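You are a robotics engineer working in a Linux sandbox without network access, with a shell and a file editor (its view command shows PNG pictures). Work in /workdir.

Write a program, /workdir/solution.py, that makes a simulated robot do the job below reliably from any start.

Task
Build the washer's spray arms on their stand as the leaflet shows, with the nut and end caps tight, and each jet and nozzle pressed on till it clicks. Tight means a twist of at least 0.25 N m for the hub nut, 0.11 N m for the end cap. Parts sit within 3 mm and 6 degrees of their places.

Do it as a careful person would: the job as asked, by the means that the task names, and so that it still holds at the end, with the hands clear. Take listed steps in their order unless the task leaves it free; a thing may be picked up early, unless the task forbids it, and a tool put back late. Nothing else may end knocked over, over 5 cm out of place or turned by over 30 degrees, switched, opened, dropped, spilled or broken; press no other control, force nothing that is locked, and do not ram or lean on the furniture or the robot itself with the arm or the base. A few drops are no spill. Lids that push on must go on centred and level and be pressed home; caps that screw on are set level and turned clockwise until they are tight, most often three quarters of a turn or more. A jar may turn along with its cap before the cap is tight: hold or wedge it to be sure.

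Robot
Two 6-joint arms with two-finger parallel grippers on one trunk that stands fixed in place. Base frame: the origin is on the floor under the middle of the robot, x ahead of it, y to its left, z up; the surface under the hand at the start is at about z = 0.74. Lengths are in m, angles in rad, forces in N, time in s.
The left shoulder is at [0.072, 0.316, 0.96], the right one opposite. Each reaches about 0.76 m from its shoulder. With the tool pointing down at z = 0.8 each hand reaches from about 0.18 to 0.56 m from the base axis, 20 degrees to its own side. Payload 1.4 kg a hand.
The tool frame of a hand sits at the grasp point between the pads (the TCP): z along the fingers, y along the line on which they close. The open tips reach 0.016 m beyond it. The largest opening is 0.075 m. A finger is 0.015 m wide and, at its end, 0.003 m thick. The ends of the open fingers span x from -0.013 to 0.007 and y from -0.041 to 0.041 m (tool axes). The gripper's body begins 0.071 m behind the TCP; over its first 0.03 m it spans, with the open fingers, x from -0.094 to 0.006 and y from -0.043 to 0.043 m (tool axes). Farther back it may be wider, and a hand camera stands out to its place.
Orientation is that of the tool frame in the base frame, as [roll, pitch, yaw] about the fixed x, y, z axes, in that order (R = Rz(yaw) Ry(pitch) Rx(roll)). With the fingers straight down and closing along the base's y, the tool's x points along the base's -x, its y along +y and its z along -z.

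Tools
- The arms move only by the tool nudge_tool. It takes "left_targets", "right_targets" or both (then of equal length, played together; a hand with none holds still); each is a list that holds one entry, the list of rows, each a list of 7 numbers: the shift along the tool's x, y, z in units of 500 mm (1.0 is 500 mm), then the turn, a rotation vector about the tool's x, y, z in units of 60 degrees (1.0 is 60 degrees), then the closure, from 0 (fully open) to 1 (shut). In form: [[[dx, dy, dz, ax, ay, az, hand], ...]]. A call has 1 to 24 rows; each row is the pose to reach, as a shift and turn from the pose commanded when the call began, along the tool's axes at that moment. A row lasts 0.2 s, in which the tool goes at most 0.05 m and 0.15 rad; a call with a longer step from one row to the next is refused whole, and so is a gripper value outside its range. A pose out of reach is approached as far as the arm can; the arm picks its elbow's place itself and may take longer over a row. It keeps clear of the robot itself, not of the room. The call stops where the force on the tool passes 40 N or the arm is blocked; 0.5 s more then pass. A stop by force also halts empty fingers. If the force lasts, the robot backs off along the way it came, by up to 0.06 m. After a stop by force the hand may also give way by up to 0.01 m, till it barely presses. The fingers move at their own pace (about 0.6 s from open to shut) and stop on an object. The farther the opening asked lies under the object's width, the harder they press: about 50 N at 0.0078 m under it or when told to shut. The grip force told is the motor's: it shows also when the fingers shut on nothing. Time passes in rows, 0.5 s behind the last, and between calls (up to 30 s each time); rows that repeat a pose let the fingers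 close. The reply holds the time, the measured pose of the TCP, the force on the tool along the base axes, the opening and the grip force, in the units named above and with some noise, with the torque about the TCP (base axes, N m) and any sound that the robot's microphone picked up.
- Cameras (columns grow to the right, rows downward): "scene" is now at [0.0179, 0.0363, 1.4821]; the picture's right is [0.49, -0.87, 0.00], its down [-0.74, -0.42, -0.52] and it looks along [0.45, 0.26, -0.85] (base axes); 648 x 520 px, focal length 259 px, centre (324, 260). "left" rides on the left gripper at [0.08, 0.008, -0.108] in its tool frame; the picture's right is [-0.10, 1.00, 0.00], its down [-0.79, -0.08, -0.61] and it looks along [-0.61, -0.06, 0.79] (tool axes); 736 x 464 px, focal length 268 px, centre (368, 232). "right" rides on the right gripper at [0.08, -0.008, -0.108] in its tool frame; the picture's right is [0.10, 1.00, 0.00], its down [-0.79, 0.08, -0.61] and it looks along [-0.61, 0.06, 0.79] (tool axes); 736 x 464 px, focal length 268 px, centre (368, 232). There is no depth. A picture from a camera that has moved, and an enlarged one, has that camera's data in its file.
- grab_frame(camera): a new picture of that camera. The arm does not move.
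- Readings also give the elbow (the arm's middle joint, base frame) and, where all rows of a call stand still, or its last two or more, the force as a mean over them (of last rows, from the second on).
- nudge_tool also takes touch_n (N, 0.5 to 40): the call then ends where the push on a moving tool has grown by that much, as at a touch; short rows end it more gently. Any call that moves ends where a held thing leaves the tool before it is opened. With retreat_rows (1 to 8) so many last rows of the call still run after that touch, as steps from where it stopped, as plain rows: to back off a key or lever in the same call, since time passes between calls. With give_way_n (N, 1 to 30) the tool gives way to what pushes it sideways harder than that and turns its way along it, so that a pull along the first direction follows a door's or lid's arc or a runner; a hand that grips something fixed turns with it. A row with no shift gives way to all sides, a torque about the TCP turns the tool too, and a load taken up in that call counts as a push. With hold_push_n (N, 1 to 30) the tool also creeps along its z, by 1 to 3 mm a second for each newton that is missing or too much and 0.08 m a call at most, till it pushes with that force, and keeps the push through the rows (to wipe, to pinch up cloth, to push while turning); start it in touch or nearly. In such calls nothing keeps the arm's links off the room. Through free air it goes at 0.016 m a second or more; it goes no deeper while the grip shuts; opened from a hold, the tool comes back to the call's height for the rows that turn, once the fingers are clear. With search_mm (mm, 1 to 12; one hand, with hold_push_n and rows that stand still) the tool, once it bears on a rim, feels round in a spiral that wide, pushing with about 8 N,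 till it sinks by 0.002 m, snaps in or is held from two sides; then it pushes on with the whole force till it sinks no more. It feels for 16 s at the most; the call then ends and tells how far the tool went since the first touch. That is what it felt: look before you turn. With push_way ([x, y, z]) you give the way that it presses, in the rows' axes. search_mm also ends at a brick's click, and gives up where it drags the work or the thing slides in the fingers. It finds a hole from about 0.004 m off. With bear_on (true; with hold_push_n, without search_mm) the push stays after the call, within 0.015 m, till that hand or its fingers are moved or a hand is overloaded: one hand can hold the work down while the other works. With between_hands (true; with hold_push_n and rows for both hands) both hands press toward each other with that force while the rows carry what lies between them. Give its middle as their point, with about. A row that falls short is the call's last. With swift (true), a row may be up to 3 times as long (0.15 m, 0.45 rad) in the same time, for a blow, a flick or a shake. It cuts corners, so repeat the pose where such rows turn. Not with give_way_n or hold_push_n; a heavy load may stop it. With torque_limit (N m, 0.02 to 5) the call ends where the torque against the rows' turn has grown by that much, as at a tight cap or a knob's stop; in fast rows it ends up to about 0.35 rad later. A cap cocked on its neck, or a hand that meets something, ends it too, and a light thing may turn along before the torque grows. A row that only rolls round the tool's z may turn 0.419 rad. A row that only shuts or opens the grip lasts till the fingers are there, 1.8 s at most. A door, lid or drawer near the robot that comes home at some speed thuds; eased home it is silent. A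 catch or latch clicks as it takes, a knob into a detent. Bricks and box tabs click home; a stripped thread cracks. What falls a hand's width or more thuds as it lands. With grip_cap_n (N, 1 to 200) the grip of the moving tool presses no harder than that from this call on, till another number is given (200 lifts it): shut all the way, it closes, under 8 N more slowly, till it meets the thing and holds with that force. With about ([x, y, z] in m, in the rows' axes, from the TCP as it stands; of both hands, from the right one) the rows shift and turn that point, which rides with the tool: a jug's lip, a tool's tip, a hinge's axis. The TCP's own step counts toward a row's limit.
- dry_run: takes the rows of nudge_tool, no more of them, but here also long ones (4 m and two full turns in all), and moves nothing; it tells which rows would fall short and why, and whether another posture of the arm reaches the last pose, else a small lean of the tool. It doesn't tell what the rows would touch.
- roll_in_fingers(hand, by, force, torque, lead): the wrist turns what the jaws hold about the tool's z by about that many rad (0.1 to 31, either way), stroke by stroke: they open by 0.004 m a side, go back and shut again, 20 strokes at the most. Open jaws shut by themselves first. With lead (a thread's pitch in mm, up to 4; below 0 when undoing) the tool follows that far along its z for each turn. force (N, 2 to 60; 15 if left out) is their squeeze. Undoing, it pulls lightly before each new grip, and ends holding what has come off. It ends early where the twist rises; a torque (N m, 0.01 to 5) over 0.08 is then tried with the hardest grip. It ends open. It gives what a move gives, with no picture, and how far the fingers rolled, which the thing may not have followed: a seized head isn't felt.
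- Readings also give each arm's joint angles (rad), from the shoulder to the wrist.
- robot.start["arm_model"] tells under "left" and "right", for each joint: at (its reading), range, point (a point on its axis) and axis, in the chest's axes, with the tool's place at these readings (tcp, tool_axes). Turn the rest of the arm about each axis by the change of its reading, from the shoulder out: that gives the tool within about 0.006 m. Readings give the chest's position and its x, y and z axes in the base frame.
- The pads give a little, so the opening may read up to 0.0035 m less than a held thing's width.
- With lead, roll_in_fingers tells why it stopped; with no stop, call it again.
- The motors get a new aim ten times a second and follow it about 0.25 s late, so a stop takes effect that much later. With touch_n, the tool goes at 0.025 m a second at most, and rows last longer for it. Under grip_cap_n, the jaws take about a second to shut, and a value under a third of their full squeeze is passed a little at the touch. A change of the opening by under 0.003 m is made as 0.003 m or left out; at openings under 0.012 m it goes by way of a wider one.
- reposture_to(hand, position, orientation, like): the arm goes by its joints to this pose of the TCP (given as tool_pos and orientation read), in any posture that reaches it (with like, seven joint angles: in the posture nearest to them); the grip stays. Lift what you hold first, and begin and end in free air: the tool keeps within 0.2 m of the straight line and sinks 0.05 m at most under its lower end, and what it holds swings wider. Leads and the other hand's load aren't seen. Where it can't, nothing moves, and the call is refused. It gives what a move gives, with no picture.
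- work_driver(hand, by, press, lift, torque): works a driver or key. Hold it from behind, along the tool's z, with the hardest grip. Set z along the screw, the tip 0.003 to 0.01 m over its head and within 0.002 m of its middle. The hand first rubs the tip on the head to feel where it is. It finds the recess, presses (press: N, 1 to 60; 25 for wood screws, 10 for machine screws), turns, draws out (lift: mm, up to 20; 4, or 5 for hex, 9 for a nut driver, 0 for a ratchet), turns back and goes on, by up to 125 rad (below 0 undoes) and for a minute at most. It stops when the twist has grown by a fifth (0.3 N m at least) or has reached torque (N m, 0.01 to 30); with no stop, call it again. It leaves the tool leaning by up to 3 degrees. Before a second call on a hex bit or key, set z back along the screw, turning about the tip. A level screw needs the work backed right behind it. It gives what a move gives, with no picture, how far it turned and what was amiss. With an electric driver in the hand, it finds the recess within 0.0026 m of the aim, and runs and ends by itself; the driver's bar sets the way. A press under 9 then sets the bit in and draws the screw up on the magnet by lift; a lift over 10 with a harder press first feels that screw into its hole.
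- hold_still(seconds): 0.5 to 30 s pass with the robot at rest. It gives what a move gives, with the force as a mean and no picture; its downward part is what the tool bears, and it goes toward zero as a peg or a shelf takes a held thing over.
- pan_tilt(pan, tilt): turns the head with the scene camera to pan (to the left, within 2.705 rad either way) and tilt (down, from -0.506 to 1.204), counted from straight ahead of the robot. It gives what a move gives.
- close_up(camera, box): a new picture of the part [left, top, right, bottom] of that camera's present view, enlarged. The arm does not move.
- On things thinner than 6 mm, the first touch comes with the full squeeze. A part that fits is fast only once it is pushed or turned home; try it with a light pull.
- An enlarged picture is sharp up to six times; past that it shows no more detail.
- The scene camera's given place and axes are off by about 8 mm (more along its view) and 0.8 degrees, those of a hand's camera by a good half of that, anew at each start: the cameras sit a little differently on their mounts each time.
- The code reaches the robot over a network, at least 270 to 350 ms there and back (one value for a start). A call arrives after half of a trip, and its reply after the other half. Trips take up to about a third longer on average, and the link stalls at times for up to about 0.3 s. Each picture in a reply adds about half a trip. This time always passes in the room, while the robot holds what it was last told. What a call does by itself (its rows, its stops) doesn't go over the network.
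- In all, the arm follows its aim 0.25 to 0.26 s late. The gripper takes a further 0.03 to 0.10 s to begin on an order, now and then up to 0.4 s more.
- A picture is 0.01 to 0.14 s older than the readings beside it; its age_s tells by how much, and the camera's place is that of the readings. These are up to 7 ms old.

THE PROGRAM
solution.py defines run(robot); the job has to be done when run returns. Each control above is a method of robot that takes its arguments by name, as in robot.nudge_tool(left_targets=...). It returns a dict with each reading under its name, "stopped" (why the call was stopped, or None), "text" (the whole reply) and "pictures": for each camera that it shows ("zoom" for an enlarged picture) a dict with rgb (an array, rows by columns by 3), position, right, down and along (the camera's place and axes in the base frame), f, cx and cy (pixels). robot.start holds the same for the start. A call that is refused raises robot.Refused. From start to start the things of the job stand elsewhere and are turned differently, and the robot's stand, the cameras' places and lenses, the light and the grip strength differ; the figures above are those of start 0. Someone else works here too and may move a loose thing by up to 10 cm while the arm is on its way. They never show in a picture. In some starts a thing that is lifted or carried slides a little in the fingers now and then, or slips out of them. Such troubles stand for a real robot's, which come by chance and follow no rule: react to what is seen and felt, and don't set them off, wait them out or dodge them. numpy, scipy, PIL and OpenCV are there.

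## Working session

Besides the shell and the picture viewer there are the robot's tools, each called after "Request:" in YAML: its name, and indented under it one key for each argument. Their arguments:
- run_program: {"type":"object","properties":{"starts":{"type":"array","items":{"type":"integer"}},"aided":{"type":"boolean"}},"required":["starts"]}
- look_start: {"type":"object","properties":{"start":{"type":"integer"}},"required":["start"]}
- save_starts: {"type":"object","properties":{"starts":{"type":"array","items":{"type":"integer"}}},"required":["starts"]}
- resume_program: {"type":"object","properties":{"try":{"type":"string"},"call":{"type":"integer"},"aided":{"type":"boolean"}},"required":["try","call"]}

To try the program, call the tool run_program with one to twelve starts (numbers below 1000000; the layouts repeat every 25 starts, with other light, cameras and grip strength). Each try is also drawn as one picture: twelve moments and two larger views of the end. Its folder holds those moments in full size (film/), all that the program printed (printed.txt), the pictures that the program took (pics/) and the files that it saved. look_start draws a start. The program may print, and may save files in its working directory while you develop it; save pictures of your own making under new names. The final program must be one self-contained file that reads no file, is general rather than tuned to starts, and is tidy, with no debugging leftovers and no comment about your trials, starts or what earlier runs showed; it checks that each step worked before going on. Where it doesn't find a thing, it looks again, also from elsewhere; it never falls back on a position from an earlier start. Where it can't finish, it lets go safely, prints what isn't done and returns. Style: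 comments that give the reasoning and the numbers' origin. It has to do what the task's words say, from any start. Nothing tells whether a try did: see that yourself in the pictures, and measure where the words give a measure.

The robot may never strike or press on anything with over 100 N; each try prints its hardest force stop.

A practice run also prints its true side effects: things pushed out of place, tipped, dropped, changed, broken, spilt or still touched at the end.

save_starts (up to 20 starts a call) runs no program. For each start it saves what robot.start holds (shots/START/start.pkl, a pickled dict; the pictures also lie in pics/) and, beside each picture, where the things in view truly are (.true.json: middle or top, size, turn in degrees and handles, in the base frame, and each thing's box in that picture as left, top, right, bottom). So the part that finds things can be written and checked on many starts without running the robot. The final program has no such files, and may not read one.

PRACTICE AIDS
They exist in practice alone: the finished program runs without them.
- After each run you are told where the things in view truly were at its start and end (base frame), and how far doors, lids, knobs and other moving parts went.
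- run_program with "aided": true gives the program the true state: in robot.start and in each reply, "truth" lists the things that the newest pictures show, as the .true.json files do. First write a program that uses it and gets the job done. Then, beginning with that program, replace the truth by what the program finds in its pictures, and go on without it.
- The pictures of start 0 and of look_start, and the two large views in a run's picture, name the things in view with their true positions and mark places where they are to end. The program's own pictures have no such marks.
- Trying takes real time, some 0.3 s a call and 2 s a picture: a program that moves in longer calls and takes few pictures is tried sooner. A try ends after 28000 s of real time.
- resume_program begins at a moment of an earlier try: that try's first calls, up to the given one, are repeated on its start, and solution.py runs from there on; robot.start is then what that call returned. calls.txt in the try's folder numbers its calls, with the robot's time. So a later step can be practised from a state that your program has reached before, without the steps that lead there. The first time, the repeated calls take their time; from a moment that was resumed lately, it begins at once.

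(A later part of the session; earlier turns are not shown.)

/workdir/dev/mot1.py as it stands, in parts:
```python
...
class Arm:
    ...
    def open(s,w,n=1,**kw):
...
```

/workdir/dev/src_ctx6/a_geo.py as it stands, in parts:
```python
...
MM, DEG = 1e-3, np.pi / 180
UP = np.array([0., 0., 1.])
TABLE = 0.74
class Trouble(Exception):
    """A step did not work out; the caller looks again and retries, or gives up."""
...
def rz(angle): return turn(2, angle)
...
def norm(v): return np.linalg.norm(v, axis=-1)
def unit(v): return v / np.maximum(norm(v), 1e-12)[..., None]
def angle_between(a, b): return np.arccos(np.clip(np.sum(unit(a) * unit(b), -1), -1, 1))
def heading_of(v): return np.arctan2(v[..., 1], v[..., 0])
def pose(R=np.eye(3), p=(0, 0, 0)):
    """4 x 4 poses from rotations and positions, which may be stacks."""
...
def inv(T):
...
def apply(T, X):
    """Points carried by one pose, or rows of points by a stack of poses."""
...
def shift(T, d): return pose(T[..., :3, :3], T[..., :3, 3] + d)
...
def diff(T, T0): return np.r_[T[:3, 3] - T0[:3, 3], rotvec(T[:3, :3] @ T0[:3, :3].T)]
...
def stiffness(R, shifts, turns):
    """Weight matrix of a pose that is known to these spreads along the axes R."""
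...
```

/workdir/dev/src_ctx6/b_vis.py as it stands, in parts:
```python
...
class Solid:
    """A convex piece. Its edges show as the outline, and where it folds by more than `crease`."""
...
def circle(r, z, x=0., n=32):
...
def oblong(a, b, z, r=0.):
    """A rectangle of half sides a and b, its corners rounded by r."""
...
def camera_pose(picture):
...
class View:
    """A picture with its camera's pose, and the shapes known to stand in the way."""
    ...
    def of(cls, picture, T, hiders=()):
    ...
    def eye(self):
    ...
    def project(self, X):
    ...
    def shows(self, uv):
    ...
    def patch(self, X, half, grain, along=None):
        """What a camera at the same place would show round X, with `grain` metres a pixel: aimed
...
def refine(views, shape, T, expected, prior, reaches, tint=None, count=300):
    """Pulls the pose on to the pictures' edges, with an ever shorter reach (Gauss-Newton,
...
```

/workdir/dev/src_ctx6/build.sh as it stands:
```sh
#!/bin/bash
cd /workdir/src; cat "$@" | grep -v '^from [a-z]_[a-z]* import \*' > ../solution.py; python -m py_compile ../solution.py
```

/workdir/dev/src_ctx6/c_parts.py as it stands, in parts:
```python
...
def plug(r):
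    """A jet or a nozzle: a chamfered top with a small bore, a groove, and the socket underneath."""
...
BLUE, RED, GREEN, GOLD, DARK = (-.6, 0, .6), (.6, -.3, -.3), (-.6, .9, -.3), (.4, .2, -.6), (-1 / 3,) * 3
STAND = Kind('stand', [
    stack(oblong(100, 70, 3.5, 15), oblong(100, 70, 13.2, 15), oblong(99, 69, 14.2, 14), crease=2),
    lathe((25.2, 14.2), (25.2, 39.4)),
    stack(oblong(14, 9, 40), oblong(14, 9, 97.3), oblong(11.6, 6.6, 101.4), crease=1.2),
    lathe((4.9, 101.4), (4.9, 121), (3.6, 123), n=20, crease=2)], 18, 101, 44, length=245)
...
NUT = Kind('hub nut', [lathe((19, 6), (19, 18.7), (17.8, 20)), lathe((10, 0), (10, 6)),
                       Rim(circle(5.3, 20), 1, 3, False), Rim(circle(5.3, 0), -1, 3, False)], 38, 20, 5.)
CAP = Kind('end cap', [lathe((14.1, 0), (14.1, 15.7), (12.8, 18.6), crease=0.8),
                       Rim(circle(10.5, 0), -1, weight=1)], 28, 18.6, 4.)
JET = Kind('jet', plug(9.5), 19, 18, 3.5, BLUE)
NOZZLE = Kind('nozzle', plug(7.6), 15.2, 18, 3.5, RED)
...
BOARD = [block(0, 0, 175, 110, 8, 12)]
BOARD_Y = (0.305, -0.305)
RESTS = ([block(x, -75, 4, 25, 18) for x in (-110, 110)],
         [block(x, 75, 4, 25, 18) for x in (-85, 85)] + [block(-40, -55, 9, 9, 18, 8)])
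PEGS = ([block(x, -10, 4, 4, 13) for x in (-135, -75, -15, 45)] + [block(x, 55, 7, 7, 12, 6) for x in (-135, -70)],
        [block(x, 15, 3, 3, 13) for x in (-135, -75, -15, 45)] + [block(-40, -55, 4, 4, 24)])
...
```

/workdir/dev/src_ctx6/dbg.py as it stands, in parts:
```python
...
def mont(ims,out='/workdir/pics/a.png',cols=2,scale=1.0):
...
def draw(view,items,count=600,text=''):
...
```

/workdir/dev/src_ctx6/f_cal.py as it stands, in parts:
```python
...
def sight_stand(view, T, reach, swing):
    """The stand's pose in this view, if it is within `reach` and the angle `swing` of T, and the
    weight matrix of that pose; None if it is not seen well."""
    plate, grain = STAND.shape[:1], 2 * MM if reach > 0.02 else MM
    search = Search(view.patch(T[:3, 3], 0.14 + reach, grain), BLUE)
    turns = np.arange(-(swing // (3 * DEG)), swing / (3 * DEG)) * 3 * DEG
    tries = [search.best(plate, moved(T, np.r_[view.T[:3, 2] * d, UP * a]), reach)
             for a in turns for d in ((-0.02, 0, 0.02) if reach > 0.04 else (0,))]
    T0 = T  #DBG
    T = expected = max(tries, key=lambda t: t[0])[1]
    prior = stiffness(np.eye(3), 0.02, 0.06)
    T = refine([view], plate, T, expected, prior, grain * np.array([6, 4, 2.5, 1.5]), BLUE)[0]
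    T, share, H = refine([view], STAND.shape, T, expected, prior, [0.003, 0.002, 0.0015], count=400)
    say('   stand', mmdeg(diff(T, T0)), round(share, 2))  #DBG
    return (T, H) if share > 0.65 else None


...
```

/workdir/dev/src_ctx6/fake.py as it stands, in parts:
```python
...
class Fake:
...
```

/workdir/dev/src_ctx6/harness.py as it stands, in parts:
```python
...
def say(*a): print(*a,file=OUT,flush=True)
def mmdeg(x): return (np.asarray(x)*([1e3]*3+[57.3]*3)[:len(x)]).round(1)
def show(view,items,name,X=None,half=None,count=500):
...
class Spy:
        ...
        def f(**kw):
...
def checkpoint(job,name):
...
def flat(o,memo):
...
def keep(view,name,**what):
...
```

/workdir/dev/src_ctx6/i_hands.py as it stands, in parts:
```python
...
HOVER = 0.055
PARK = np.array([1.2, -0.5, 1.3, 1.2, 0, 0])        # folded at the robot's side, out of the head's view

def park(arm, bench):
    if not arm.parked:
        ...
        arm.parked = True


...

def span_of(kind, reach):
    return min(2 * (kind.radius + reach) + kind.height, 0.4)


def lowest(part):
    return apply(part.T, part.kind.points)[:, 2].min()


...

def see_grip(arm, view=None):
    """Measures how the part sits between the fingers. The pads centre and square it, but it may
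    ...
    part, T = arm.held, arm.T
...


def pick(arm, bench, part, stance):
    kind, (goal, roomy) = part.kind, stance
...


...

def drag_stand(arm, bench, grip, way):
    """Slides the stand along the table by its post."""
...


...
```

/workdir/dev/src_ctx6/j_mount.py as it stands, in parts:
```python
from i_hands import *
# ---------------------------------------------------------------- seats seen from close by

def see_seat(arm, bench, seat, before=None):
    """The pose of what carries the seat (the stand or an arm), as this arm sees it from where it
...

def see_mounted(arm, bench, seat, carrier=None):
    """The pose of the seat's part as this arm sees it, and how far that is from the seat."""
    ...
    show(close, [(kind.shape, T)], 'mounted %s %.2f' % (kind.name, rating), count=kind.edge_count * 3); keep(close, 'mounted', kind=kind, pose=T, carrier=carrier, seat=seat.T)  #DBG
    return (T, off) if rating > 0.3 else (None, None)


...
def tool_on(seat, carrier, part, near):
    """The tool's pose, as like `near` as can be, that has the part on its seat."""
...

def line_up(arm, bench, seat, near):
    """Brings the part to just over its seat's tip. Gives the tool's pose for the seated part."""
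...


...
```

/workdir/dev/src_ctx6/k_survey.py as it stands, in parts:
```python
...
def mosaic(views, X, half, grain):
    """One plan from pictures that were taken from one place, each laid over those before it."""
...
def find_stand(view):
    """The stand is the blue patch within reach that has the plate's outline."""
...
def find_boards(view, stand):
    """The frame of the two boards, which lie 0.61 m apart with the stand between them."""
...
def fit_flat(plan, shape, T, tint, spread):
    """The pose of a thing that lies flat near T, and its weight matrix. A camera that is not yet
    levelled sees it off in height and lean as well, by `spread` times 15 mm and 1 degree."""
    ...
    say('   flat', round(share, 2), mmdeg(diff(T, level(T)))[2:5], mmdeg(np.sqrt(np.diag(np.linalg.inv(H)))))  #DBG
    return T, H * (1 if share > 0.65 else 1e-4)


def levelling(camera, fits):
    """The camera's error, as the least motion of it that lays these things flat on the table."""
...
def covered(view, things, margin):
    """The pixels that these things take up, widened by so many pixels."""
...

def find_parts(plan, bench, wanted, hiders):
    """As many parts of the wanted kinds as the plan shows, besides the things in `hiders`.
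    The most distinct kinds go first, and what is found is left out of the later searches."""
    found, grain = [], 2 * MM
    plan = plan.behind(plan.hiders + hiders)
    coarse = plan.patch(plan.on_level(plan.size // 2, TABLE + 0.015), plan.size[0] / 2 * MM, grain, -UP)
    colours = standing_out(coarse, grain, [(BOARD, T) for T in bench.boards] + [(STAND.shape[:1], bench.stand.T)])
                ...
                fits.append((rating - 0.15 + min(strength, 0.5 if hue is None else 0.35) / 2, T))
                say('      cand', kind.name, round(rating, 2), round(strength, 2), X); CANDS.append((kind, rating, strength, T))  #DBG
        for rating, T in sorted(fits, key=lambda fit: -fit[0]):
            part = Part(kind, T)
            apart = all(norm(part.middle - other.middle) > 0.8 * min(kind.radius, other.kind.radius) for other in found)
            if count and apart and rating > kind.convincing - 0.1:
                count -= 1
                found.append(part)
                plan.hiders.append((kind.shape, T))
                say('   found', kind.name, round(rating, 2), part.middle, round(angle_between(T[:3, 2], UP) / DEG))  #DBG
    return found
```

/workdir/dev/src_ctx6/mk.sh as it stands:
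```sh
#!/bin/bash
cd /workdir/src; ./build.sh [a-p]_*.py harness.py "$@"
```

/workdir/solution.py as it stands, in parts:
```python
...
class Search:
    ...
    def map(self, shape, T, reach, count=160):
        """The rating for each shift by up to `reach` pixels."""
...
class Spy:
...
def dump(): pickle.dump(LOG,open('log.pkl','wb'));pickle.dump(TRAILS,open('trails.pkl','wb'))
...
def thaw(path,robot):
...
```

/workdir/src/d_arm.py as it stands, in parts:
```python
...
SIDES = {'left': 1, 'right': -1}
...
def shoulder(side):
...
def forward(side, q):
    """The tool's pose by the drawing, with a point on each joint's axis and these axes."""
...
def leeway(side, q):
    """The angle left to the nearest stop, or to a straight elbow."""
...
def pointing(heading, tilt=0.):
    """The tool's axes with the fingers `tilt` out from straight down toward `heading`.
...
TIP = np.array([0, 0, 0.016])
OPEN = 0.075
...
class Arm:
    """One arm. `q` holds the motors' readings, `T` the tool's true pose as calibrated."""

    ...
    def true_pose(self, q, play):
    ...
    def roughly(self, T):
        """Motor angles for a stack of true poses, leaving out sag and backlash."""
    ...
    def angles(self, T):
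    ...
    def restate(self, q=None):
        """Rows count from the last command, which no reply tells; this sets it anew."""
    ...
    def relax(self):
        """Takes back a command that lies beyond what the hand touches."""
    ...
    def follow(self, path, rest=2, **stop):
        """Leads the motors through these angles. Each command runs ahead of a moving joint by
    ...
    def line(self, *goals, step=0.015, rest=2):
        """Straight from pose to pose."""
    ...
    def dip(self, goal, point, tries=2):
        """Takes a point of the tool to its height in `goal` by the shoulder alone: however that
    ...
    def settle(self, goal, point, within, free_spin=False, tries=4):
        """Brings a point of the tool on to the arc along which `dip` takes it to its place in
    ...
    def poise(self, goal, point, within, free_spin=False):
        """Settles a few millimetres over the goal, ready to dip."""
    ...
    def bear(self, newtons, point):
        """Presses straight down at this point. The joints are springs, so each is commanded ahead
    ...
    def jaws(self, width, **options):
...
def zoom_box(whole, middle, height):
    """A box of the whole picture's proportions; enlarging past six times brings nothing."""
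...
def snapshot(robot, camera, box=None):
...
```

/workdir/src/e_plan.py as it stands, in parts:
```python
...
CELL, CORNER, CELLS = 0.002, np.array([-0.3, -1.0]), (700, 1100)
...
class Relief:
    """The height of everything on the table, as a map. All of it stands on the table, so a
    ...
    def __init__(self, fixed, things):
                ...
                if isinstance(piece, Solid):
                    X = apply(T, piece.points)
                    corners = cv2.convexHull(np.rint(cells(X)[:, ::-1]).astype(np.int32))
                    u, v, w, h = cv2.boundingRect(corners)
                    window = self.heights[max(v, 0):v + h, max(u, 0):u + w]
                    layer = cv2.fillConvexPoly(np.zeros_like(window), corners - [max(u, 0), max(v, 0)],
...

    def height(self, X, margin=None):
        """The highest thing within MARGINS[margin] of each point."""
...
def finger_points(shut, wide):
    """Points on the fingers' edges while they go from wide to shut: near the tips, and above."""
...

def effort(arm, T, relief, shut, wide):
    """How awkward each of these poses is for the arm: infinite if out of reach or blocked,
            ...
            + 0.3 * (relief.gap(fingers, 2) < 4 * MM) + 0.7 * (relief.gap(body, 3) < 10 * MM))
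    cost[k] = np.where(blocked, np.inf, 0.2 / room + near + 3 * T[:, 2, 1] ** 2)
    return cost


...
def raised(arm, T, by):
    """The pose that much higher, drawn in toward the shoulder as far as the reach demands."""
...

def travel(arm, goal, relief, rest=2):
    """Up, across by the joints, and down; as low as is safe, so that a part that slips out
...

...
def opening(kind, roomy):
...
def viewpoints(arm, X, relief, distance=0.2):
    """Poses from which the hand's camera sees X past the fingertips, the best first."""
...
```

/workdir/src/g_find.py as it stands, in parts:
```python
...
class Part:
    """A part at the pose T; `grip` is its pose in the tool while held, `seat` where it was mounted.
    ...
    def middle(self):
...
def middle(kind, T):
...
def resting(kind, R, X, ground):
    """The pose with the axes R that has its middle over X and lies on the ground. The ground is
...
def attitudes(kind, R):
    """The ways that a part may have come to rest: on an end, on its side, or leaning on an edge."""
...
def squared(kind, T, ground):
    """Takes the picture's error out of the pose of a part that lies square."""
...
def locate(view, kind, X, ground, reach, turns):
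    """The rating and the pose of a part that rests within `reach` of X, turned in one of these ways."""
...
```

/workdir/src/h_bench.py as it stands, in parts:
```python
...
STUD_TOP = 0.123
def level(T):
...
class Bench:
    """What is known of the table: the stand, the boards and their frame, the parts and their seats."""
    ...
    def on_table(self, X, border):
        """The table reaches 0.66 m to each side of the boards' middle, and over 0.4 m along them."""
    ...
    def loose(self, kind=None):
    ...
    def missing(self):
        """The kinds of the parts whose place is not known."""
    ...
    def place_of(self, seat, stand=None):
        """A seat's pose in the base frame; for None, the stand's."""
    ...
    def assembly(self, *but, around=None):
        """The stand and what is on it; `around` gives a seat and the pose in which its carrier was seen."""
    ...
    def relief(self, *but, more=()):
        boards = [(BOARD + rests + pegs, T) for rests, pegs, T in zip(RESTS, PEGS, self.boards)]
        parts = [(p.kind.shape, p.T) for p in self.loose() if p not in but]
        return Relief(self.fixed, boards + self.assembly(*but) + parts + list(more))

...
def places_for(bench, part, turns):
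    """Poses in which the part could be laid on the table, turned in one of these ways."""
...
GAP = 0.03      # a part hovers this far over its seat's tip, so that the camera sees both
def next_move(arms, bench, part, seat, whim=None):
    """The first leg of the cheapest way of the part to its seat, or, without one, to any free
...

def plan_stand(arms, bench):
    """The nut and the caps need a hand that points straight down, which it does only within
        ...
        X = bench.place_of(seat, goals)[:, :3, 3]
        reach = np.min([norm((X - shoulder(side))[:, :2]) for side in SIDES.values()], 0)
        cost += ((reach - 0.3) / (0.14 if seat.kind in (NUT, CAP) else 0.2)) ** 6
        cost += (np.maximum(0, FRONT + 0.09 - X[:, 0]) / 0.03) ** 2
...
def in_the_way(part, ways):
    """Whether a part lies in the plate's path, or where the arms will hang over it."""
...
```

```bash
cd /workdir/src; python - <<'E'
s=open('i_hands.py').read()
a=s.index('def lowest(part)');b=s.index('def see_grip')
s=s[:a]+'''def refit_surroundings(view, bench, part):
    """The fingers pass within millimetres of boards and neighbours, so those are measured in the
    same picture as the part."""
    for i, T in enumerate(bench.boards):
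        if np.all(np.abs(apply(inv(T), part.middle)[:2]) < (0.175 + 0.05, 0.11 + 0.05)):
            prior = stiffness(np.eye(3), [0.004, 0.004, 0.002], [0.002, 0.002, 0.01])
            behind = view.behind(view.hiders + [(p.kind.shape, p.T) for p in bench.loose()])
            seen, share, _ = refine([behind], BOARD, T, T, prior, np.array([8, 6, 4, 2.5, 1.5]) * MM, DARK, 1500)
            say('      board', i, round(share, 2), mmdeg(diff(seen, T)))  #DBG
            if share > 0.6:
                bench.boards[i] = level(seen)
    for other in bench.loose():
        if other is not part and other.kind.round and norm(other.middle - part.middle) < 0.04 + other.kind.radius + part.kind.width / 2:
            rating, T = locate(view, other.kind, other.middle, flat(lowest(other.kind, other.T)), 0.008, [other.T[:3, :3]])
            if rating > other.kind.convincing:
                other.T = shift(other.T, (middle(other.kind, T) - other.middle) * [1, 1, 0])


def inspect(arms, bench, part):
    """Finds how a part lies, from close by; if need be from a second side."""
    kind, relief = part.kind, bench.relief()
    arm = min(arms, key=lambda arm: norm(part.middle - shoulder(arm.side)))
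    places = viewpoints(arm, part.middle + kind.height / 2 * UP, relief, 0.19 if kind.round else 0.24)
    others = [P for P in places if angle_between(P[:3, 0], places[0][:3, 0]) > 0.7]
    for place, reach in zip(places[:1] + others[:1], (0.016, 0.03)):
        go(arm, place, bench)
        view = arm.look(part.middle, max(0.13, span_of(kind, reach + 0.005)), bench.assembly())
        refit_surroundings(view, bench, part)
        ground = bench.ground(kind)
        rating, T = locate(view, kind, part.middle, ground, reach, attitudes(kind, part.T[:3, :3]))
        say('   inspect', kind.name, round(rating, 2), mmdeg(middle(kind, T) - part.middle), T[:3, 2], 'ground', round(lowest(kind, T), 4))  #DBG
        show(view, [(kind.shape, T)] + [(BOARD + r + p, B) for r, p, B in zip(RESTS, PEGS, bench.boards)], 'inspect %s %.2f' % (kind.name, rating), count=kind.edge_count * 3); keep(view, 'inspect', kind=kind, pose=T)  #DBG
        if rating > kind.convincing:
            part.T = squared(kind, T, ground)
            return
    bench.letdowns.append((kind, part.middle))
    raise Trouble('the %s is not where it was' % kind.name)


'''+s[b:]
a=s.index('def pick(');b=s.index('def drag_stand')
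s=s[:a]+'''def approach(arm, bench, part, goal):
    """Hovers over the part for a last look. Gives the goal, moved along with the part."""
    kind = part.kind
    go(arm, raised(arm, goal, HOVER), bench)
    view = arm.look(part.middle, span_of(kind, 0.016), bench.assembly())
    rating, T = locate(view, kind, part.middle, flat(lowest(kind, part.T)), 0.012, [part.T[:3, :3]])
    say('   hover', kind.name, round(rating, 2), mmdeg(diff(T, part.T)))  #DBG
    show(view, [(kind.shape, T)], 'hover %s %.2f' % (kind.name, rating), count=kind.edge_count * 3); keep(view, 'hover', kind=kind, pose=T)  #DBG
    if rating < kind.convincing - 0.1:
        raise Trouble('the %s has been moved' % kind.name)
    goal = shift(goal, middle(kind, T) - part.middle) if kind.round else T @ inv(part.T) @ goal
    part.T = T
    return within_reach(arm, goal)


def pick(arm, bench, part, stance, slack=0.002):
    """Takes the part; the fingers may stay `slack` wider than it is."""
    kind, (goal, roomy) = part.kind, stance
    arm.jaws(opening(kind, roomy))
    goal = approach(arm, bench, part, goal)
    arm.line(raised(arm, goal, 0.03), raised(arm, goal, 0.006))
    arm.poise(goal, TIP, 1.3 * MM, kind.round and abs(part.T[2, 2]) > 0.9)
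    high = arm.dip(goal, TIP)
    grip = inv(arm.T) @ part.T
    if high < 0.007:
        arm.jaws(0)
    say('   shut', arm.width, arm.reply[arm.hand + '_finger_force'], mmdeg(diff(arm.T, goal)))  #DBG
    if high >= 0.007 or not -0.004 < arm.width - kind.width < slack:
        arm.jaws(opening(kind, roomy))
        arm.line(raised(arm, arm.T, HOVER))
        raise Trouble('the fingers missed the %s' % kind.name)
    part.grip, part.perched, arm.held = shift(grip, [0, -middle(kind, grip)[1], 0]), False, part
    arm.line(raised(arm, arm.T, 0.04), rest=3)


def let_go(arm, roomy, rise=0.04):
    part = arm.held
    part.T = arm.T @ part.grip
    arm.jaws(max(opening(part.kind, roomy), min(arm.width + 0.01, OPEN)))
    arm.held = part.grip = None
    arm.line(raised(arm, arm.T, rise), rest=1)


def lay(arm, goal, X, roomy):
    """Lets the held part down on the table at X, with the hand turned as in `goal`."""
    part = arm.held
    # Aiming 1.5 mm too low costs under a newton, and spares the part a fall.
    down = resting(part.kind, (goal @ part.grip)[:3, :3], X, flat(TABLE - 1.5 * MM))
    goal = within_reach(arm, down @ inv(part.grip))
    arm.line(raised(arm, goal, 0.02), raised(arm, goal, 0.008))
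    arm.dip(goal, TIP)
    say('   put', mmdeg(diff(arm.T, goal)))  #DBG
    let_go(arm, roomy)


def put(arm, bench, stance, T):
    part, (goal, roomy) = arm.held, stance
    go(arm, raised(arm, goal, 0.04), bench)
    see_grip(arm)
    lay(arm, goal, middle(part.kind, T), roomy)
    part.T = resting(part.kind, T[:3, :3], part.middle, flat(TABLE))


def set_down(arm, bench):
    """Lays the held part on a free spot, leaning as it does now."""
    part = arm.held
    part.T = arm.T @ part.grip
    poses = places_for(bench, part, [rz(a) @ part.T[:3, :3] for a in np.arange(0, 360, 20) * DEG])
    goals = np.reshape(poses, (-1, 4, 4)) @ inv(part.grip)
    cost = effort(arm, shift(goals, 0.004 * UP), bench.relief(), arm.width, opening(part.kind, True))
    cost += 3 * norm(goals[:, :3, 3] - arm.T[:3, 3])
    if not np.isfinite(cost).any():
        raise Trouble('found no place to lay the %s down' % part.kind.name)
    best = cost.argmin()
    go(arm, raised(arm, goals[best], 0.04), bench)
    lay(arm, goals[best], middle(part.kind, poses[best]), True)


def hand_poses(arm, X, rolls):
    """Poses with the fingertips at X, from all the sides and slants that may come into question."""
    heading, tilt, roll = (a.ravel() for a in np.meshgrid(np.arange(-90, 91, 7.5), np.arange(-10, 73, 2), rolls))
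    R = pointing(heading_of(X - shoulder(arm.side)) + heading * DEG, tilt * DEG) @ rz(roll * DEG)
    return pose(R, X - R @ TIP)


def snatch(arms, bench, part):
    """Takes a part by any grip that holds, such as end to end, and lays it down nearer.
    Gives whether there was such a grip."""
    kind, relief, options = part.kind, bench.relief(part), []
    diagonal = np.hypot(kind.width, kind.height)
    for arm in arms:
        P = hand_poses(arm, part.middle + MM * UP, [0])
        askew = np.sin(2 * angle_between(P[:, :3, 1], part.T[:3, 2])) ** 2
        cost = effort(arm, P, relief, kind.width, opening(kind, True)) + askew + np.abs(P[:, 2, 0])
        options.append((cost.min(), arm, P[cost.argmin()]))
    cost, arm, goal = min(options, key=lambda option: option[0])
    if np.isfinite(cost):
        pick(arm, bench, part, (goal, True), diagonal + 0.002 - kind.width)
        set_down(arm, bench)
    return np.isfinite(cost)


def rake(arms, bench, part):
    """Draws a part some centimetres nearer, or away from its neighbours, with the shut fingers
    on the far edge of its top. On its side the hand reaches 3 cm farther than it can grip."""
    kind, relief, options = part.kind, bench.relief(part), []
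    rim = apply(part.T, kind.points)
    for arm, angle in itertools.product(arms, np.arange(-180, 180, 22.5) * DEG):
        way = rz(angle) @ unit((shoulder(arm.side) - part.middle) * [1, 1, 0])
        path = part.middle + np.arange(1, 11)[:, None] * 0.005 * way
        clear = relief.height(path[:, None] + circle(kind.width / 2 / MM, 0, n=8), 0).max(1) < rim[:, 2].min() + 0.003
        length = 0.005 * np.argmin(np.r_[clear & bench.on_table(path, 0.05), False])
        X = np.r_[(part.middle - way * kind.width * 0.6)[:2], rim[:, 2].max()]
        P = hand_poses(arm, X, [-90, 0, 90])
        P = shift(P, (X[2] - apply(P, finger_points(0, 0)[0])[..., 2].min(1))[:, None] * UP)
        cost = sum(effort(arm, shift(P, d - 0.004 * UP), relief, 0, 0, upright=False) for d in (0, length * way))
        cost += 2 * P[:, :3, 2] @ way + 2 * angle ** 2 + 100 * (0.05 - length)
        if length > 0.015:
            options.append((cost.min(), arm, P[cost.argmin()], length * way))
    cost, arm, goal, stroke = min(options, key=lambda option: option[0], default=(np.inf, None, None, None))
    if not np.isfinite(cost):
        raise Trouble('no hand can get at the %s' % kind.name)
    say('   rake', round(cost, 1), arm.hand, mmdeg(stroke), 'tilt', round(angle_between(goal[:3, 2], -UP) / DEG), goal[:3, 0])  #DBG
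    arm.jaws(0)
    goal = approach(arm, bench, part, goal)
    arm.line(raised(arm, goal, 0.025), raised(arm, goal, 0.006))
    arm.settle(goal, TIP, 2 * MM)
    arm.line(shift(goal, -0.004 * UP), shift(goal, stroke - 0.005 * UP), step=0.005)
    say('   raked', mmdeg(diff(arm.T, goal)))  #DBG
    arm.line(raised(arm, arm.T, 0.04))
    part.T = shift(part.T, 0.7 * stroke)


'''+s[b:]
open('i_hands.py','w').write(s)

s=open('e_plan.py').read()
s=s.replace("def effort(arm, T, relief, shut, wide):","def effort(arm, T, relief, shut, wide, upright=True):")
s=s.replace("0.2 / room + near + 3 * T[:, 2, 1] ** 2)","0.2 / room + near + 3 * upright * T[:, 2, 1] ** 2)")
s=s.replace('''def travel(arm''','''def within_reach(arm, T):
    """A pose at the very end of the reach, drawn in by the few millimetres that it may be beyond."""
    options = shift(T, np.arange(9)[:, None] * MM * unit((shoulder(arm.side) - T[:3, 3]) * [1, 1, 0]))
    return options[np.argmax(leeway(arm.side, arm.roughly(options)) > 0.06)]


def travel(arm''')
open('e_plan.py','w').write(s)

s=open('j_mount.py').read()
a=s.index('def line_up')
s=s[:a]+'''def line_up(arm, bench, seat, near, aside):
    """Brings the part to just over its seat's tip. Gives the tool's pose for the seated part."""
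    part = arm.held
    tall = STUD_TOP - seat.T[2, 3] if seat.on is None else seat.depth
    hover = tall + GAP * (0.6 if tall > seat.depth + MM else 1)
    go(arm, raised(arm, tool_on(seat, bench.place_of(seat.on), part, near), hover), bench)
    carrier = see_seat(arm, bench, seat)[0]
    see_grip(arm)
    goal = tool_on(seat, carrier, part, near)
    arm.line(shift(goal, (tall + 0.014) * UP), shift(goal, (seat.depth + 0.008) * UP))
    arm.poise(shift(goal, seat.depth * UP), part.grip[:3, 3], 2 * MM, part.kind.round)
    carrier = see_seat(arm, bench, seat, carrier)[0]
    goal = shift(tool_on(seat, carrier, part, near), aside)
    arm.poise(shift(goal, (seat.depth - MM) * UP), part.grip[:3, 3], 0.7 * MM, part.kind.round)
    return goal, carrier


def lower(arm, seat, goal):
    """Lets the part down over the tip. Gives whether it went on, rather than on top or beside."""
    point = arm.held.grip[:3, 3]
    off = lambda: apply(arm.T, point) - apply(goal, point)
    arm.dip(shift(goal, max(seat.depth - 0.01, 0) * UP), point)
    say('   entered', mmdeg(off()), arm.reply[arm.hand + '_force'], arm.width)  #DBG
    if seat.catch:
        return off()[2] < (seat.depth + seat.catch) / 2 + 0.3 * MM and norm(off()[:2]) < 3.5 * MM
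    if off()[2] > seat.depth - 0.005:
        return False
    arm.line(goal, step=0.008)
    arm.dip(goal, point)
    say('   lowered', mmdeg(off()), arm.reply[arm.hand + '_force'], arm.width)  #DBG
    return off()[2] < 0.008 and norm(off()[:2]) < 5 * MM


def press(arm):
    """Pushes the held plug home, no harder than it takes (5 to about 25 N)."""
    clicks = arm.clicks
    for newtons in (5, 9, 13, 17, 21, 26, 31):
        if arm.clicks == clicks:
            arm.bear(newtons, arm.held.grip[:3, 3])
            say('      bear', newtons, mmdeg((arm.T @ arm.held.grip)[:3, 3]), arm.reply[arm.hand + '_force'], arm.width)  #DBG


def mount(arm, bench, seat, stance, dice):
    """Sets the held part on its seat, and presses it till it clicks if it is a plug. Gives the
    pose in which the seat's carrier was seen."""
    part, (near, roomy) = arm.held, stance
    for attempt in range(3):
        # A second try is aimed a little aside, lest the same small error of sight spoil it too.
        goal, carrier = line_up(arm, bench, seat, near, attempt * dice.normal(0, 0.4 * MM, 3) * [1, 1, 0])
        clicks = arm.clicks
        done = lower(arm, seat, goal)
        if part.kind in (JET, NOZZLE):
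            if done and arm.clicks == clicks:
                press(arm)
            done = arm.clicks > clicks
        if arm.width < part.kind.width - 0.005:
            raise Trouble('the %s is no longer in the fingers' % part.kind.name)
        arm.relax()
        if done:
            part.seat, seat.part = seat, part
            let_go(arm, roomy)
            return carrier
        say('   NOT ON', attempt); show(arm.look(apply(arm.T, TIP), 0.08), [], 'noton')  #DBG
        arm.line(shift(goal, (seat.depth + 0.012) * UP))
    raise Trouble('the %s does not go on' % part.kind.name)


def check(arm, bench, seat, carrier, slack):
    """Gives the pose of the seat's part, which must be on its seat and at most `slack` too high.
    If it is not, it counts as loose again."""
    part = seat.part
    T, off = see_mounted(arm, bench, seat, carrier)
    if T is None or off[2] > slack or norm(off[:2]) > 0.003:
        part.seat = seat.part = None
        if T is not None:
            part.T, part.perched = T, True
        raise Trouble('the %s does not sit right' % part.kind.name)
    return T


# ---------------------------------------------------------------- screwing

def turning_stance(arm, X, kind, relief):
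    """The longest range through which the hand can roll while it points straight down at X,
    and its pose in the middle of that range."""
    spins = np.arange(-180, 180, 5) * DEG
    P = pose(pointing(heading_of(X - shoulder(arm.side)) + spins), X + TIP)
    free = np.isfinite(effort(arm, P, relief, kind.width, opening(kind, True)))
    runs = [list(run) for ok, run in itertools.groupby(range(len(P)), free.__getitem__) if ok]
    run = max(runs, key=len, default=[0])
    return (len(run) - 1) * 5 * DEG, P[run[len(run) // 2]]


def screwed(T, angle, pitch):
    """The pose turned clockwise about the upright through it, and down the thread."""
    return pose(rz(-angle) @ T[:3, :3], T[:3, 3] - angle / (2 * np.pi) * pitch * UP)


def tighten(arms, bench, seat):
    """Screws the nut or a cap on in strokes of half a turn, until two strokes in a row end at
    a twist well above the one that counts as tight."""
    kind = seat.kind
    pitch, twist, bite = (1.5 * MM, 0.4, 8 * MM) if kind is NUT else (2 * MM, 0.25, 5 * MM)
    X, relief = apply(bench.place_of(seat), [0, 0, seat.catch + bite]), bench.relief(seat.part)
    room, goal, arm = max(((*turning_stance(arm, X, kind, relief), arm) for arm in arms), key=lambda t: t[0])
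    stroke = min(room - 0.15, 3.1)
    say('   tighten', arm.hand, round(room / DEG))  #DBG
    if stroke < 0.5:
        raise Trouble('no hand can turn the %s' % kind.name)
    arm.jaws(opening(kind, True))
    go(arm, raised(arm, goal, 0.045), bench)
    T = check(arm, bench, seat, None, seat.depth + 0.004)
    home = (bench.place_of(seat)[2, 3] - X[2]) + bite
    goal = shift(goal, apply(T, [0, 0, bite]) - X)
    arm.line(shift(goal, 0.02 * UP), shift(goal, 0.002 * UP))
    arc = lambda T, a, b, pitch: [arm.angles(screwed(T, x, pitch)) for x in np.linspace(a, b, int(abs(b - a) / 0.14) + 2)[1:]]
    at, turned, stops = 0., 0., 0
    while stops < 2:
        if turned / (2 * np.pi) * pitch > seat.catch + 0.008:
            raise Trouble('the %s does not get tight' % kind.name)
        sunk = shift(goal, -min(turned / (2 * np.pi) * pitch, seat.catch) * UP)
        start = screwed(sunk, -stroke / 2, 0)
        arm.follow(arc(sunk, at, -stroke / 2, 0))
        arm.dip(start, TIP, 1)
        arm.settle(start, TIP, 1.5 * MM, True)
        arm.jaws(0)
        if not -0.004 < arm.width - kind.width < 0.002:
            raise Trouble('the fingers missed the %s' % kind.name)
        start = arm.T
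        free = arm.follow(arc(start, 0, stroke, pitch), 1, torque_limit=twist)
        angle = (1 - diff(arm.T, start)[5]) % (2 * np.pi) - 1
        say('      stroke', round(angle / DEG), free, mmdeg(arm.T[:3, 3] - sunk[:3, 3]), arm.reply[arm.hand + '_force'], arm.reply[arm.hand + '_torque'], arm.width)  #DBG
        at, turned = angle - stroke / 2, turned + angle
        stops = 0 if free else stops + 1 if angle < 0.6 else 1
        arm.jaws(opening(kind, True))
    arm.line(raised(arm, arm.T, 0.04), rest=3)
    T, off = see_mounted(arm, bench, seat)
    say('   tight', round(turned / 2 / np.pi, 2), 'turns')  #DBG
    if T is None or off[2] > 0.0045:
        raise Trouble('the %s is stuck before it is home' % kind.name)
'''
s=s.replace("    home = (bench.place_of(seat)[2, 3] - X[2]) + bite\n","")
open('j_mount.py','w').write(s)

s=open('k_survey.py').read()
s=s.replace('''            X = apply(T, piece.points)
            X[:, 2] = np.minimum(X[:, 2], view.eye[2] - 0.05)
            cv2.fillConvexPoly(mask, cv2.convexHull(np.rint(view.project(X)).astype(np.int32)), 1)
''','''            X = apply(inv(view.T) @ T, piece.points)
            uv = X[:, :2] / np.maximum(X[:, 2:], 0.05) * view.f + view.centre
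            cv2.fillConvexPoly(mask, cv2.convexHull(np.rint(uv).astype(np.int32)), 1)
''')
s=s.replace('''def find_parts(plan, bench, wanted, hiders):
    """As many parts of the wanted kinds as the plan shows, besides the things in `hiders`.
    The most distinct kinds go first, and what is found is left out of the later searches."""
    found, grain = [], 2 * MM
    plan = plan.behind(plan.hiders + hiders)
''','''def find_parts(plan, bench, doubt=0.):
    """Adds to the bench as many of the missing parts as the plan shows. The most distinct kinds
    go first, and what is found is left out of the later searches."""
    wanted, grain = bench.missing(), 2 * MM
    standing = bench.assembly(bench.stand) + [(STAND.shape[1:], bench.stand.T)]
    plan = plan.behind(bench.fixtures + standing + [(part.kind.shape, part.T) for part in bench.loose()])
''')
s=s.replace('''        for rating, T in sorted(fits, key=lambda fit: -fit[0]):
            part = Part(kind, T)
            apart = all(norm(part.middle - other.middle) > 0.8 * min(kind.radius, other.kind.radius) for other in found)
            if count and apart and rating > kind.convincing - 0.1:
                count -= 1
                found.append(part)
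''','''        letdowns = lambda T: sum(k is kind and norm(X - middle(kind, T)) < 0.015 for k, X in bench.letdowns)
        for rating, T in sorted(((r - 0.2 * letdowns(T), T) for r, T in fits), key=lambda fit: -fit[0]):
            part = Part(kind, squared(kind, T, bench.ground(kind)))
            apart = all(norm(part.middle - other.middle) > 0.8 * min(kind.radius, other.kind.radius) for other in bench.loose())
            if count and apart and rating > kind.convincing - 0.1 + doubt:
                count -= 1
                bench.parts.append(part)
''')
s=s.replace("; CANDS.append((kind, rating, strength, T))","")
s=s.replace("    return found\n","")
s+='''

# ---------------------------------------------------------------- looking over the table

def silhouette(arm):
    """Hulls round the arm's links, wide enough for an arm that is not yet calibrated."""
    T, joints, _ = forward(arm.side, arm.q + arm.errors[arm.OFFSET])
    ball = np.vstack([circle(np.sqrt(1 - z * z), z, n=8) for z in (-0.9, 0, 0.9)]) / MM
    chain = [(joints[1], 0.1), (joints[2], 0.075), (joints[3], 0.075), (T[:3, 3], 0.075)]
    return [Solid(np.vstack([a + r * ball, b + s * ball])) for (a, r), (b, s) in zip(chain, chain[1:])], arm.base


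class Head:
    """The scene camera, with what is known of the error in its mount."""

    def __init__(self, robot, arms):
        self.robot, self.arms, self.error, self.whole = robot, arms, np.eye(4), None

    def view(self, X=None):
        """The whole picture, or enlarged round the points X; the arms are left out."""
        box = None
        if X is not None:
            uv = View.of(self.whole, camera_pose(self.whole) @ self.error).project(X)
            size = np.ptp(uv, axis=0) * [np.shape(self.whole['rgb'])[0] / np.shape(self.whole['rgb'])[1], 1]
            box = zoom_box(self.whole, (uv.min(0) + uv.max(0)) / 2, size.max())
        picture = snapshot(self.robot, 'scene', box)
        if X is None:
            self.whole = picture
        view = View.of(picture, camera_pose(picture) @ self.error)
        view.valid[covered(view, [silhouette(arm) for arm in self.arms], 0)] = 0
        return view

    def tiles(self, frame):
        """The table in six close-ups, which are twice as sharp as the whole picture."""
        return [self.view(apply(frame, oblong(180, 240, 0) + [x, y, 0])) for x in (-0.205, 0.095) for y in (-0.42, 0, 0.42)]


def first_look(head):
    """Finds the stand and the boards, levels the camera by them, and finds the parts."""
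    for pan in (None, 0., 0.8, -0.8):
        if pan is not None:
            head.robot.pan_tilt(pan=pan, tilt=1.)
        whole = head.view()
        try:
            stand = find_stand(whole)
            frame = find_boards(whole, stand)
            break
        except Trouble as trouble:
            print(trouble)
    else:
        raise Trouble('found the stand and the boards nowhere')
    views = [whole] + head.tiles(frame)
    plan = mosaic(views, frame[:3, 3], 0.7, MM)
    fits = [fit_flat(plan, STAND.shape, stand, BLUE, 1) or (stand, None)]
    fits += [fit_flat(plan, BOARD, T, DARK, 1) or (T, None) for T in (frame @ pose(p=[0, y, 0]) for y in BOARD_Y)]
    correction = levelling(whole.T, [fit for fit in fits if fit[1] is not None])
    head.error = head.error @ inv(whole.T) @ correction @ whole.T
    for view in views:
        view.T = correction @ view.T
    stand, *boards = (level(correction @ T) for T, _ in fits)
    bench = Bench(stand, level(correction @ frame), boards)
    plan = mosaic(views, bench.frame[:3, 3] + 0.015 * UP, 0.7, MM)
    find_parts(plan, bench)
    show_bench(plan, bench)  #DBG
    return bench


def see_stand_from_afar(head, bench, views):
    """Finds the stand anew, wherever it may have been pushed. Gives how far that is."""
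    before = bench.stand.T
    plan = mosaic(views, before[:3, 3], 0.4, MM)
    for look in (lambda: before, lambda: find_stand(views[0])):
        bench.stand.T = look()
        # The plate looks the same both ways round, but what is on it may not.
        bench.stand.T = bench.stand.T @ pose(rz(np.pi * (bench.stand.T[:3, 0] @ before[:3, 0] < 0)))
        fit = fit_flat(plan.behind(bench.assembly(bench.stand)), STAND.shape, bench.stand.T, BLUE, 0.15)
        bench.stand.T = level(fit[0]) if fit else before
        if fit:
            return norm((bench.stand.T - before)[:3, 3])
    return 0.


def survey(head, bench):
    """Finds all that lies loose anew."""
    for arm in head.arms:
        park(arm, bench)
    views = [head.view()] + head.tiles(bench.frame)
    see_stand_from_afar(head, bench, views)
    bench.parts = [part for part in bench.parts if part.seat or part.perched]
    plan = mosaic(views, bench.frame[:3, 3] + 0.015 * UP, 0.7, MM)
    find_parts(plan, bench)
    show_bench(plan, bench)  #DBG


def search(arms, bench):
    """Goes over the table with the hand cameras, for parts that the head cannot see."""
    grid = [(0, 0.305), (0, -0.305), (-0.2, 0), (-0.25, 0.28), (-0.05, 0.54), (0.2, 0.42),
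            (-0.25, -0.28), (-0.05, -0.54), (0.2, -0.42), (0.05, 0), (-0.28, 0.54), (-0.28, -0.54)]
    for X in apply(bench.frame, np.c_[grid, np.full(len(grid), 0.015)]):
        if not bench.missing():
            return
        arm = min(arms, key=lambda arm: norm(X - shoulder(arm.side)))
        for place in viewpoints(arm, X, bench.relief(), 0.3)[:1]:
            go(arm, place, bench)
            view = arm.look()
            view.valid[covered(view, view.hiders, 4)] = 0
            plan = view.behind([]).patch(X, 0.25, MM, -UP)
            for i, T in enumerate(bench.boards):
                fit = norm(T[:3, 3] - X) < 0.1 and fit_flat(plan, BOARD, T, DARK, 0.2)
                bench.boards[i] = level(fit[0]) if fit else T
            find_parts(plan, bench, 0.1)
            show_bench(plan, bench)  #DBG
'''
s=s.replace("    return T, H * (1 if share > 0.65 else 1e-4)\n","    return (T, H) if share > 0.65 else None\n")
s=s.replace('''near T, and its weight matrix. A camera''','''near T and its weight matrix, or None. A camera''')
open('k_survey.py','w').write(s)

s=open('harness.py').read()
s+='''def show_bench(plan,bench):
    show(plan,[(p.kind.shape,p.T) for p in bench.loose()]+[(BOARD,T) for T in bench.boards]+bench.assembly(),'bench',count=300)
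'''
open('harness.py','w').write(s)
s=open('h_bench.py').read()
s=s.replace('''        parts = [(p.kind.shape, p.T) for p in self.loose() if p not in but]
''','''        parts = [(p.kind.shape, p.T) for p in self.loose() if p not in but]
''')
open('h_bench.py','w').write(s)
E
cat > l_job.py <<'E'
from k_survey import *
# ---------------------------------------------------------------- the job

class Job:
    def __init__(self, robot):
        self.robot, self.bench, self.done = robot, None, 0
        self.arms = [Arm(robot, hand) for hand in SIDES]
        self.arms[0].other, self.arms[1].other = self.arms[::-1]
        self.head, self.dice, self.setbacks = Head(robot, self.arms), np.random.default_rng(0), 0

    def persist(self, step, *arguments, tries=7):
        """Takes a step; after a setback it frees the hands, looks again and starts the step anew."""
        for self.setbacks in range(tries):
            try:
                if self.setbacks:
                    self.recover()
                return step(*arguments)
            except (Trouble, self.robot.Refused) as trouble:
                print('Setback:', trouble)
                say('SETBACK', trouble, [(f.name, f.lineno) for f in traceback.extract_tb(trouble.__traceback__)][1:]); checkpoint(self, 'setback')  #DBG
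        raise Trouble('too many setbacks')

    def free_hands(self):
        for arm in self.arms:
            if not arm.parked:
                arm.restate()
                if arm.held and arm.width > arm.held.kind.width - 0.005:
                    set_down(arm, self.bench)
                if arm.held:
                    arm.held.grip = arm.held = None
                if arm.closure > 0.97:
                    arm.jaws(arm.width + 0.016)

    def recover(self):
        self.free_hands()
        if self.bench:
            survey(self.head, self.bench)

    def look_round(self):
        # Nothing on the table that the arms start over is taller than the stand's 0.125 m.
        for arm in self.arms:
            fold(arm, Relief(np.full(CELLS, TABLE + 0.125, np.float32), []))
        self.bench = first_look(self.head)

    def calibrate(self, arm):
        bench = self.bench
        arm.errors, arm.sightings = arm.USUAL.copy(), []
        wake(arm, bench)
        calibrate(arm, bench.stand.T, bench.relief())
        park(arm, bench)
        views = [self.head.view(), self.head.view(apply(bench.stand.T, oblong(200, 200, 0)))]
        if see_stand_from_afar(self.head, bench, views) > 0.008:
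            raise Trouble('the stand was moved while the %s arm took its bearings' % arm.hand)

    def whim(self, arm, poses):
        return self.dice.uniform(0, 1.5 * min(self.setbacks, 2), len(poses))

    def fetch(self, part, seat):
        """Lays the part down and takes it anew as often as it needs to be turned over, handed
        over or drawn nearer. Gives the arm that holds it and its stance at the seat; without
        a seat, it leaves the part on a free spot."""
        arms, bench = self.arms, self.bench
        for _ in range(9):
            if not part.perched:
                inspect(arms, bench, part)
            try:
                arm, take, give, T = next_move(arms, bench, part, seat, self.whim)
            except OutOfReach:
                if not (part.kind.round and snatch(arms, bench, part)):
                    rake(arms, bench, part)
                continue
            pick(arm, bench, part, take)
            see_grip(arm)
            if T is None:
                return arm, give
            put(arm, bench, give, T)
            if seat is None:
                return
        raise Trouble('the %s does not come to lie right' % part.kind.name)

    def place_stand(self):
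        arms, bench = self.arms, self.bench
        search(arms, bench)
        for _ in range(4):
            if within_reach_for_screwing(bench):
                bench.reserved = []
                return
            arm, grip, way = plan_stand(arms, bench)
            bench.reserved = [(STAND.shape[:1], T) for T in way] + [(s.kind.shape, bench.place_of(s, way[-1])) for s in bench.seats[1:4:2]]
            for part in bench.loose():
                if in_the_way(part, way):
                    self.fetch(part, None)
            drag_stand(arm, bench, grip, way)
        raise Trouble('the stand does not come within reach')

    def fill(self, seat):
        arms, bench, kind = self.arms, self.bench, seat.kind
        if seat.part is None:
            if not bench.loose(kind):
                search(arms, bench)
            if not bench.loose(kind):
                raise Trouble('found no %s' % kind.name)
            X = bench.place_of(seat)[:3, 3]
            part = min(bench.loose(kind), key=lambda p: norm(p.middle - X) - p.perched + self.dice.uniform(0, 0.3 * self.setbacks))
            arm, stance = self.fetch(part, seat)
            carrier = mount(arm, bench, seat, stance, self.dice)
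            if not seat.catch:
                check(arm, bench, seat, carrier, 0.004 + 0.001 * self.setbacks)
        if kind in (NUT, CAP):
            tighten(arms, bench, seat)

    def work(self):
        if not self.bench:  #DBG
            self.prepare()  #DBG
        for seat in self.bench.seats[self.done:]:
            say('---- seat', self.done, seat.kind.name)  #DBG
            self.persist(self.fill, seat)
            self.done += 1
            checkpoint(self, seat.kind.name)  #DBG

    def prepare(self):
        self.persist(self.look_round, tries=2)
        for arm in self.arms:
            self.persist(self.calibrate, arm, tries=3)
        checkpoint(self, 'calibrated')  #DBG
        self.persist(self.place_stand)
        checkpoint(self, 'placed')  #DBG

    def withdraw(self):
        self.free_hands()
        for arm in self.arms if self.bench else ():
            park(arm, self.bench)
E
python - <<'E'
import os
os.chdir('/workdir/src')
s=open('i_hands.py').read()
a=s.index('def park(');b=s.index('def span_of')
s=s[:a]+'''def fold(arm, relief):
    travel(arm, arm.true_pose(PARK * [arm.side, 1, 1, 1, 1, 1], 0), relief, rest=0)
    arm.parked = True


def park(arm, bench):
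    if not arm.parked:
        fold(arm, bench.relief())


def wake(arm, bench):
    """Only one arm is over the table at a time."""
    park(arm.other, bench)
    if arm.parked:
        arm.restate()       # a stop of the other arm resets this one's command, too
        arm.parked = False


def go(arm, goal, bench, rest=3):
    wake(arm, bench)
    travel(arm, goal, bench.relief(), rest)


'''+s[b:]
open('i_hands.py','w').write(s)
E
grep -n "arm.jaws" i_hands.py j_mount.py | head -20
```

```text
i_hands.py:111:    arm.jaws(opening(kind, roomy))
i_hands.py:118:        arm.jaws(0)
i_hands.py:121:        arm.jaws(opening(kind, roomy))
i_hands.py:131:    arm.jaws(max(opening(part.kind, roomy), min(arm.width + 0.01, OPEN)))
i_hands.py:216:    arm.jaws(0)
i_hands.py:228:    arm.jaws(0.05)
i_hands.py:234:    arm.jaws(0)
i_hands.py:245:    arm.jaws(0.05)
j_mount.py:195:    arm.jaws(opening(kind, True))
j_mount.py:210:        arm.jaws(0)
j_mount.py:219:        arm.jaws(opening(kind, True))
```

```bash
cd /workdir/src; python - <<'E'
s=open('l_job.py').read()
a=s.index('    def place_stand');b=s.index('    def fill')
s=s[:a]+'''    def place_stand(self):
        """Slides the stand to where the hands can work on it, after clearing its way."""
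        arms, bench = self.arms, self.bench
        search(arms, bench)
        for drags_left in (2, 1, 0):
            arm, grip, way = plan_stand(arms, bench) if drags_left and not handy(bench) else (None, None, bench.stand.T[None])
            bench.reserved = [(STAND.shape[:1], T) for T in way]
            bench.reserved += [(s.kind.shape, bench.place_of(s, way[-1])) for s in bench.seats if not s.kind.round]
            for part in bench.loose():
                if in_the_way(part, way):
                    self.fetch(part, None)
            if arm is None:
                return
            drag_stand(arm, bench, grip, way)

    def look_at(self, seat):
        """A part that has slipped from the fingers may have fallen on to its seat."""
        arms, bench = self.arms, self.bench
        part = Part(seat.kind, bench.place_of(seat))
        arm = min(arms, key=lambda arm: norm(part.middle - shoulder(arm.side)))
        for place in viewpoints(arm, part.middle + seat.depth * UP, bench.relief(), 0.19)[:1]:
            go(arm, place, bench)
            part.T, off = see_mounted(arm, bench, seat, None, 0.6)
            if part.T is not None:
                bench.parts.append(part)
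                part.perched = seat.kind in (JET, NOZZLE) or off[2] > seat.catch + 0.004
                if not part.perched:
                    part.seat, seat.part = seat, part

'''+s[b:]
s=s.replace('''        if seat.part is None:
            if not bench.loose(kind):
                search(arms, bench)
''','''        if seat.part is None and self.setbacks and kind in bench.missing():
            self.look_at(seat)
            search(arms, bench)
        if seat.part is None:
''')
s=s.replace('''        if not self.bench:  #DBG
            self.prepare()  #DBG
''','')
open('l_job.py','w').write(s)
s=open('j_mount.py').read()
s=s.replace("def see_mounted(arm, bench, seat, carrier=None):","def see_mounted(arm, bench, seat, carrier=None, convincing=0.3):")
s=s.replace("if rating > 0.3 else","if rating > convincing else")
s=s.replace('''        part.seat = seat.part = None
        if T is not None:
''','''        part.seat = seat.part = None
        if T is not None:
''')
s=s.replace('''            part.seat, seat.part = seat, part
            let_go(arm, roomy)
''','''            part.seat, seat.part = seat, part
            let_go(arm, roomy)
''')
open('j_mount.py','w').write(s)
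s=open('h_bench.py').read()
s=s.replace('''def plan_stand(arms, bench):''','''def shoulder_distance(X):
    return np.min([norm((X - shoulder(side))[..., :2]) for side in SIDES.values()], 0)


def handy(bench):
    """Whether a hand can point straight down at the nut and at each cap."""
    return all(shoulder_distance(bench.place_of(s)[:3, 3]) < 0.44 for s in bench.seats if s.kind in (NUT, CAP))


def plan_stand(arms, bench):''')
s=s.replace('''        reach = np.min([norm((X - shoulder(side))[:, :2]) for side in SIDES.values()], 0)
        cost += ((reach - 0.3)''','''        cost += ((shoulder_distance(X) - 0.3)''')
open('h_bench.py','w').write(s)
E
cat > y_run.py <<'E'
from l_job import *
RESUME=None
def run(robot):
    robot=Spy(robot);job=None
    try:
        if RESUME:
            job=thaw(RESUME,robot)
            for a in job.arms: a.take(robot.start) if 'left_tool_pos' in robot.start else 0
            if AGAIN: job.recover()
        else: job=Job(robot);job.prepare()
        job.work()
        print('done')
    except Trouble as e: print('Not done:',e,job.done)
    except Exception: say(traceback.format_exc());print(traceback.format_exc()[-600:])
    try: job.withdraw()
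    except Exception: say(traceback.format_exc());print(traceback.format_exc()[-300:])
    say('end',STATE);dump()
E
./mk.sh y_run.py; python -m pyflakes ../solution.py 2>&1 | head; cat > t24.py <<'E'
from fake import *
from sv import survey as sv
import k_survey
from l_job import *
builtins.say=lambda *a:None
out=[]
def sb(plan,bench): out.append(draw(plan,[(p.kind.shape,p.T) for p in bench.loose()]+[(BOARD,T) for T in bench.boards]+bench.assembly(),300)*(.4+.6*plan.valid[...,None]))
builtins.show_bench=sb
for n in map(int,sys.argv[1:]):
    r=Fake(n);pics=list(sv(n)['pics']);arms=[Arm(r,h) for h in SIDES]
    for a in arms: a.q=PARK*[a.side,1,1,1,1,1]
    k_survey.snapshot=lambda *a:pics.pop(0)
    t=time.time();b=first_look(Head(r,arms));print(n,[k.name for k in b.missing()],time.time()-t)
    h=Head(r,arms);pics=list(sv(n)['pics']);v=h.view();out.append(v.image*(.4+.6*v.valid[...,None]))
mont([cv2.resize(o,(700,int(700*o.shape[0]/o.shape[1]))) for o in out],cols=2)
E
python t24.py 6 13
```

```text
python3.13: No module named pyflakes
6 ['wash arm', 'end cap', 'jet', 'jet', 'jet'] 10.615854263305664
13 [] 10.81581425666809
```

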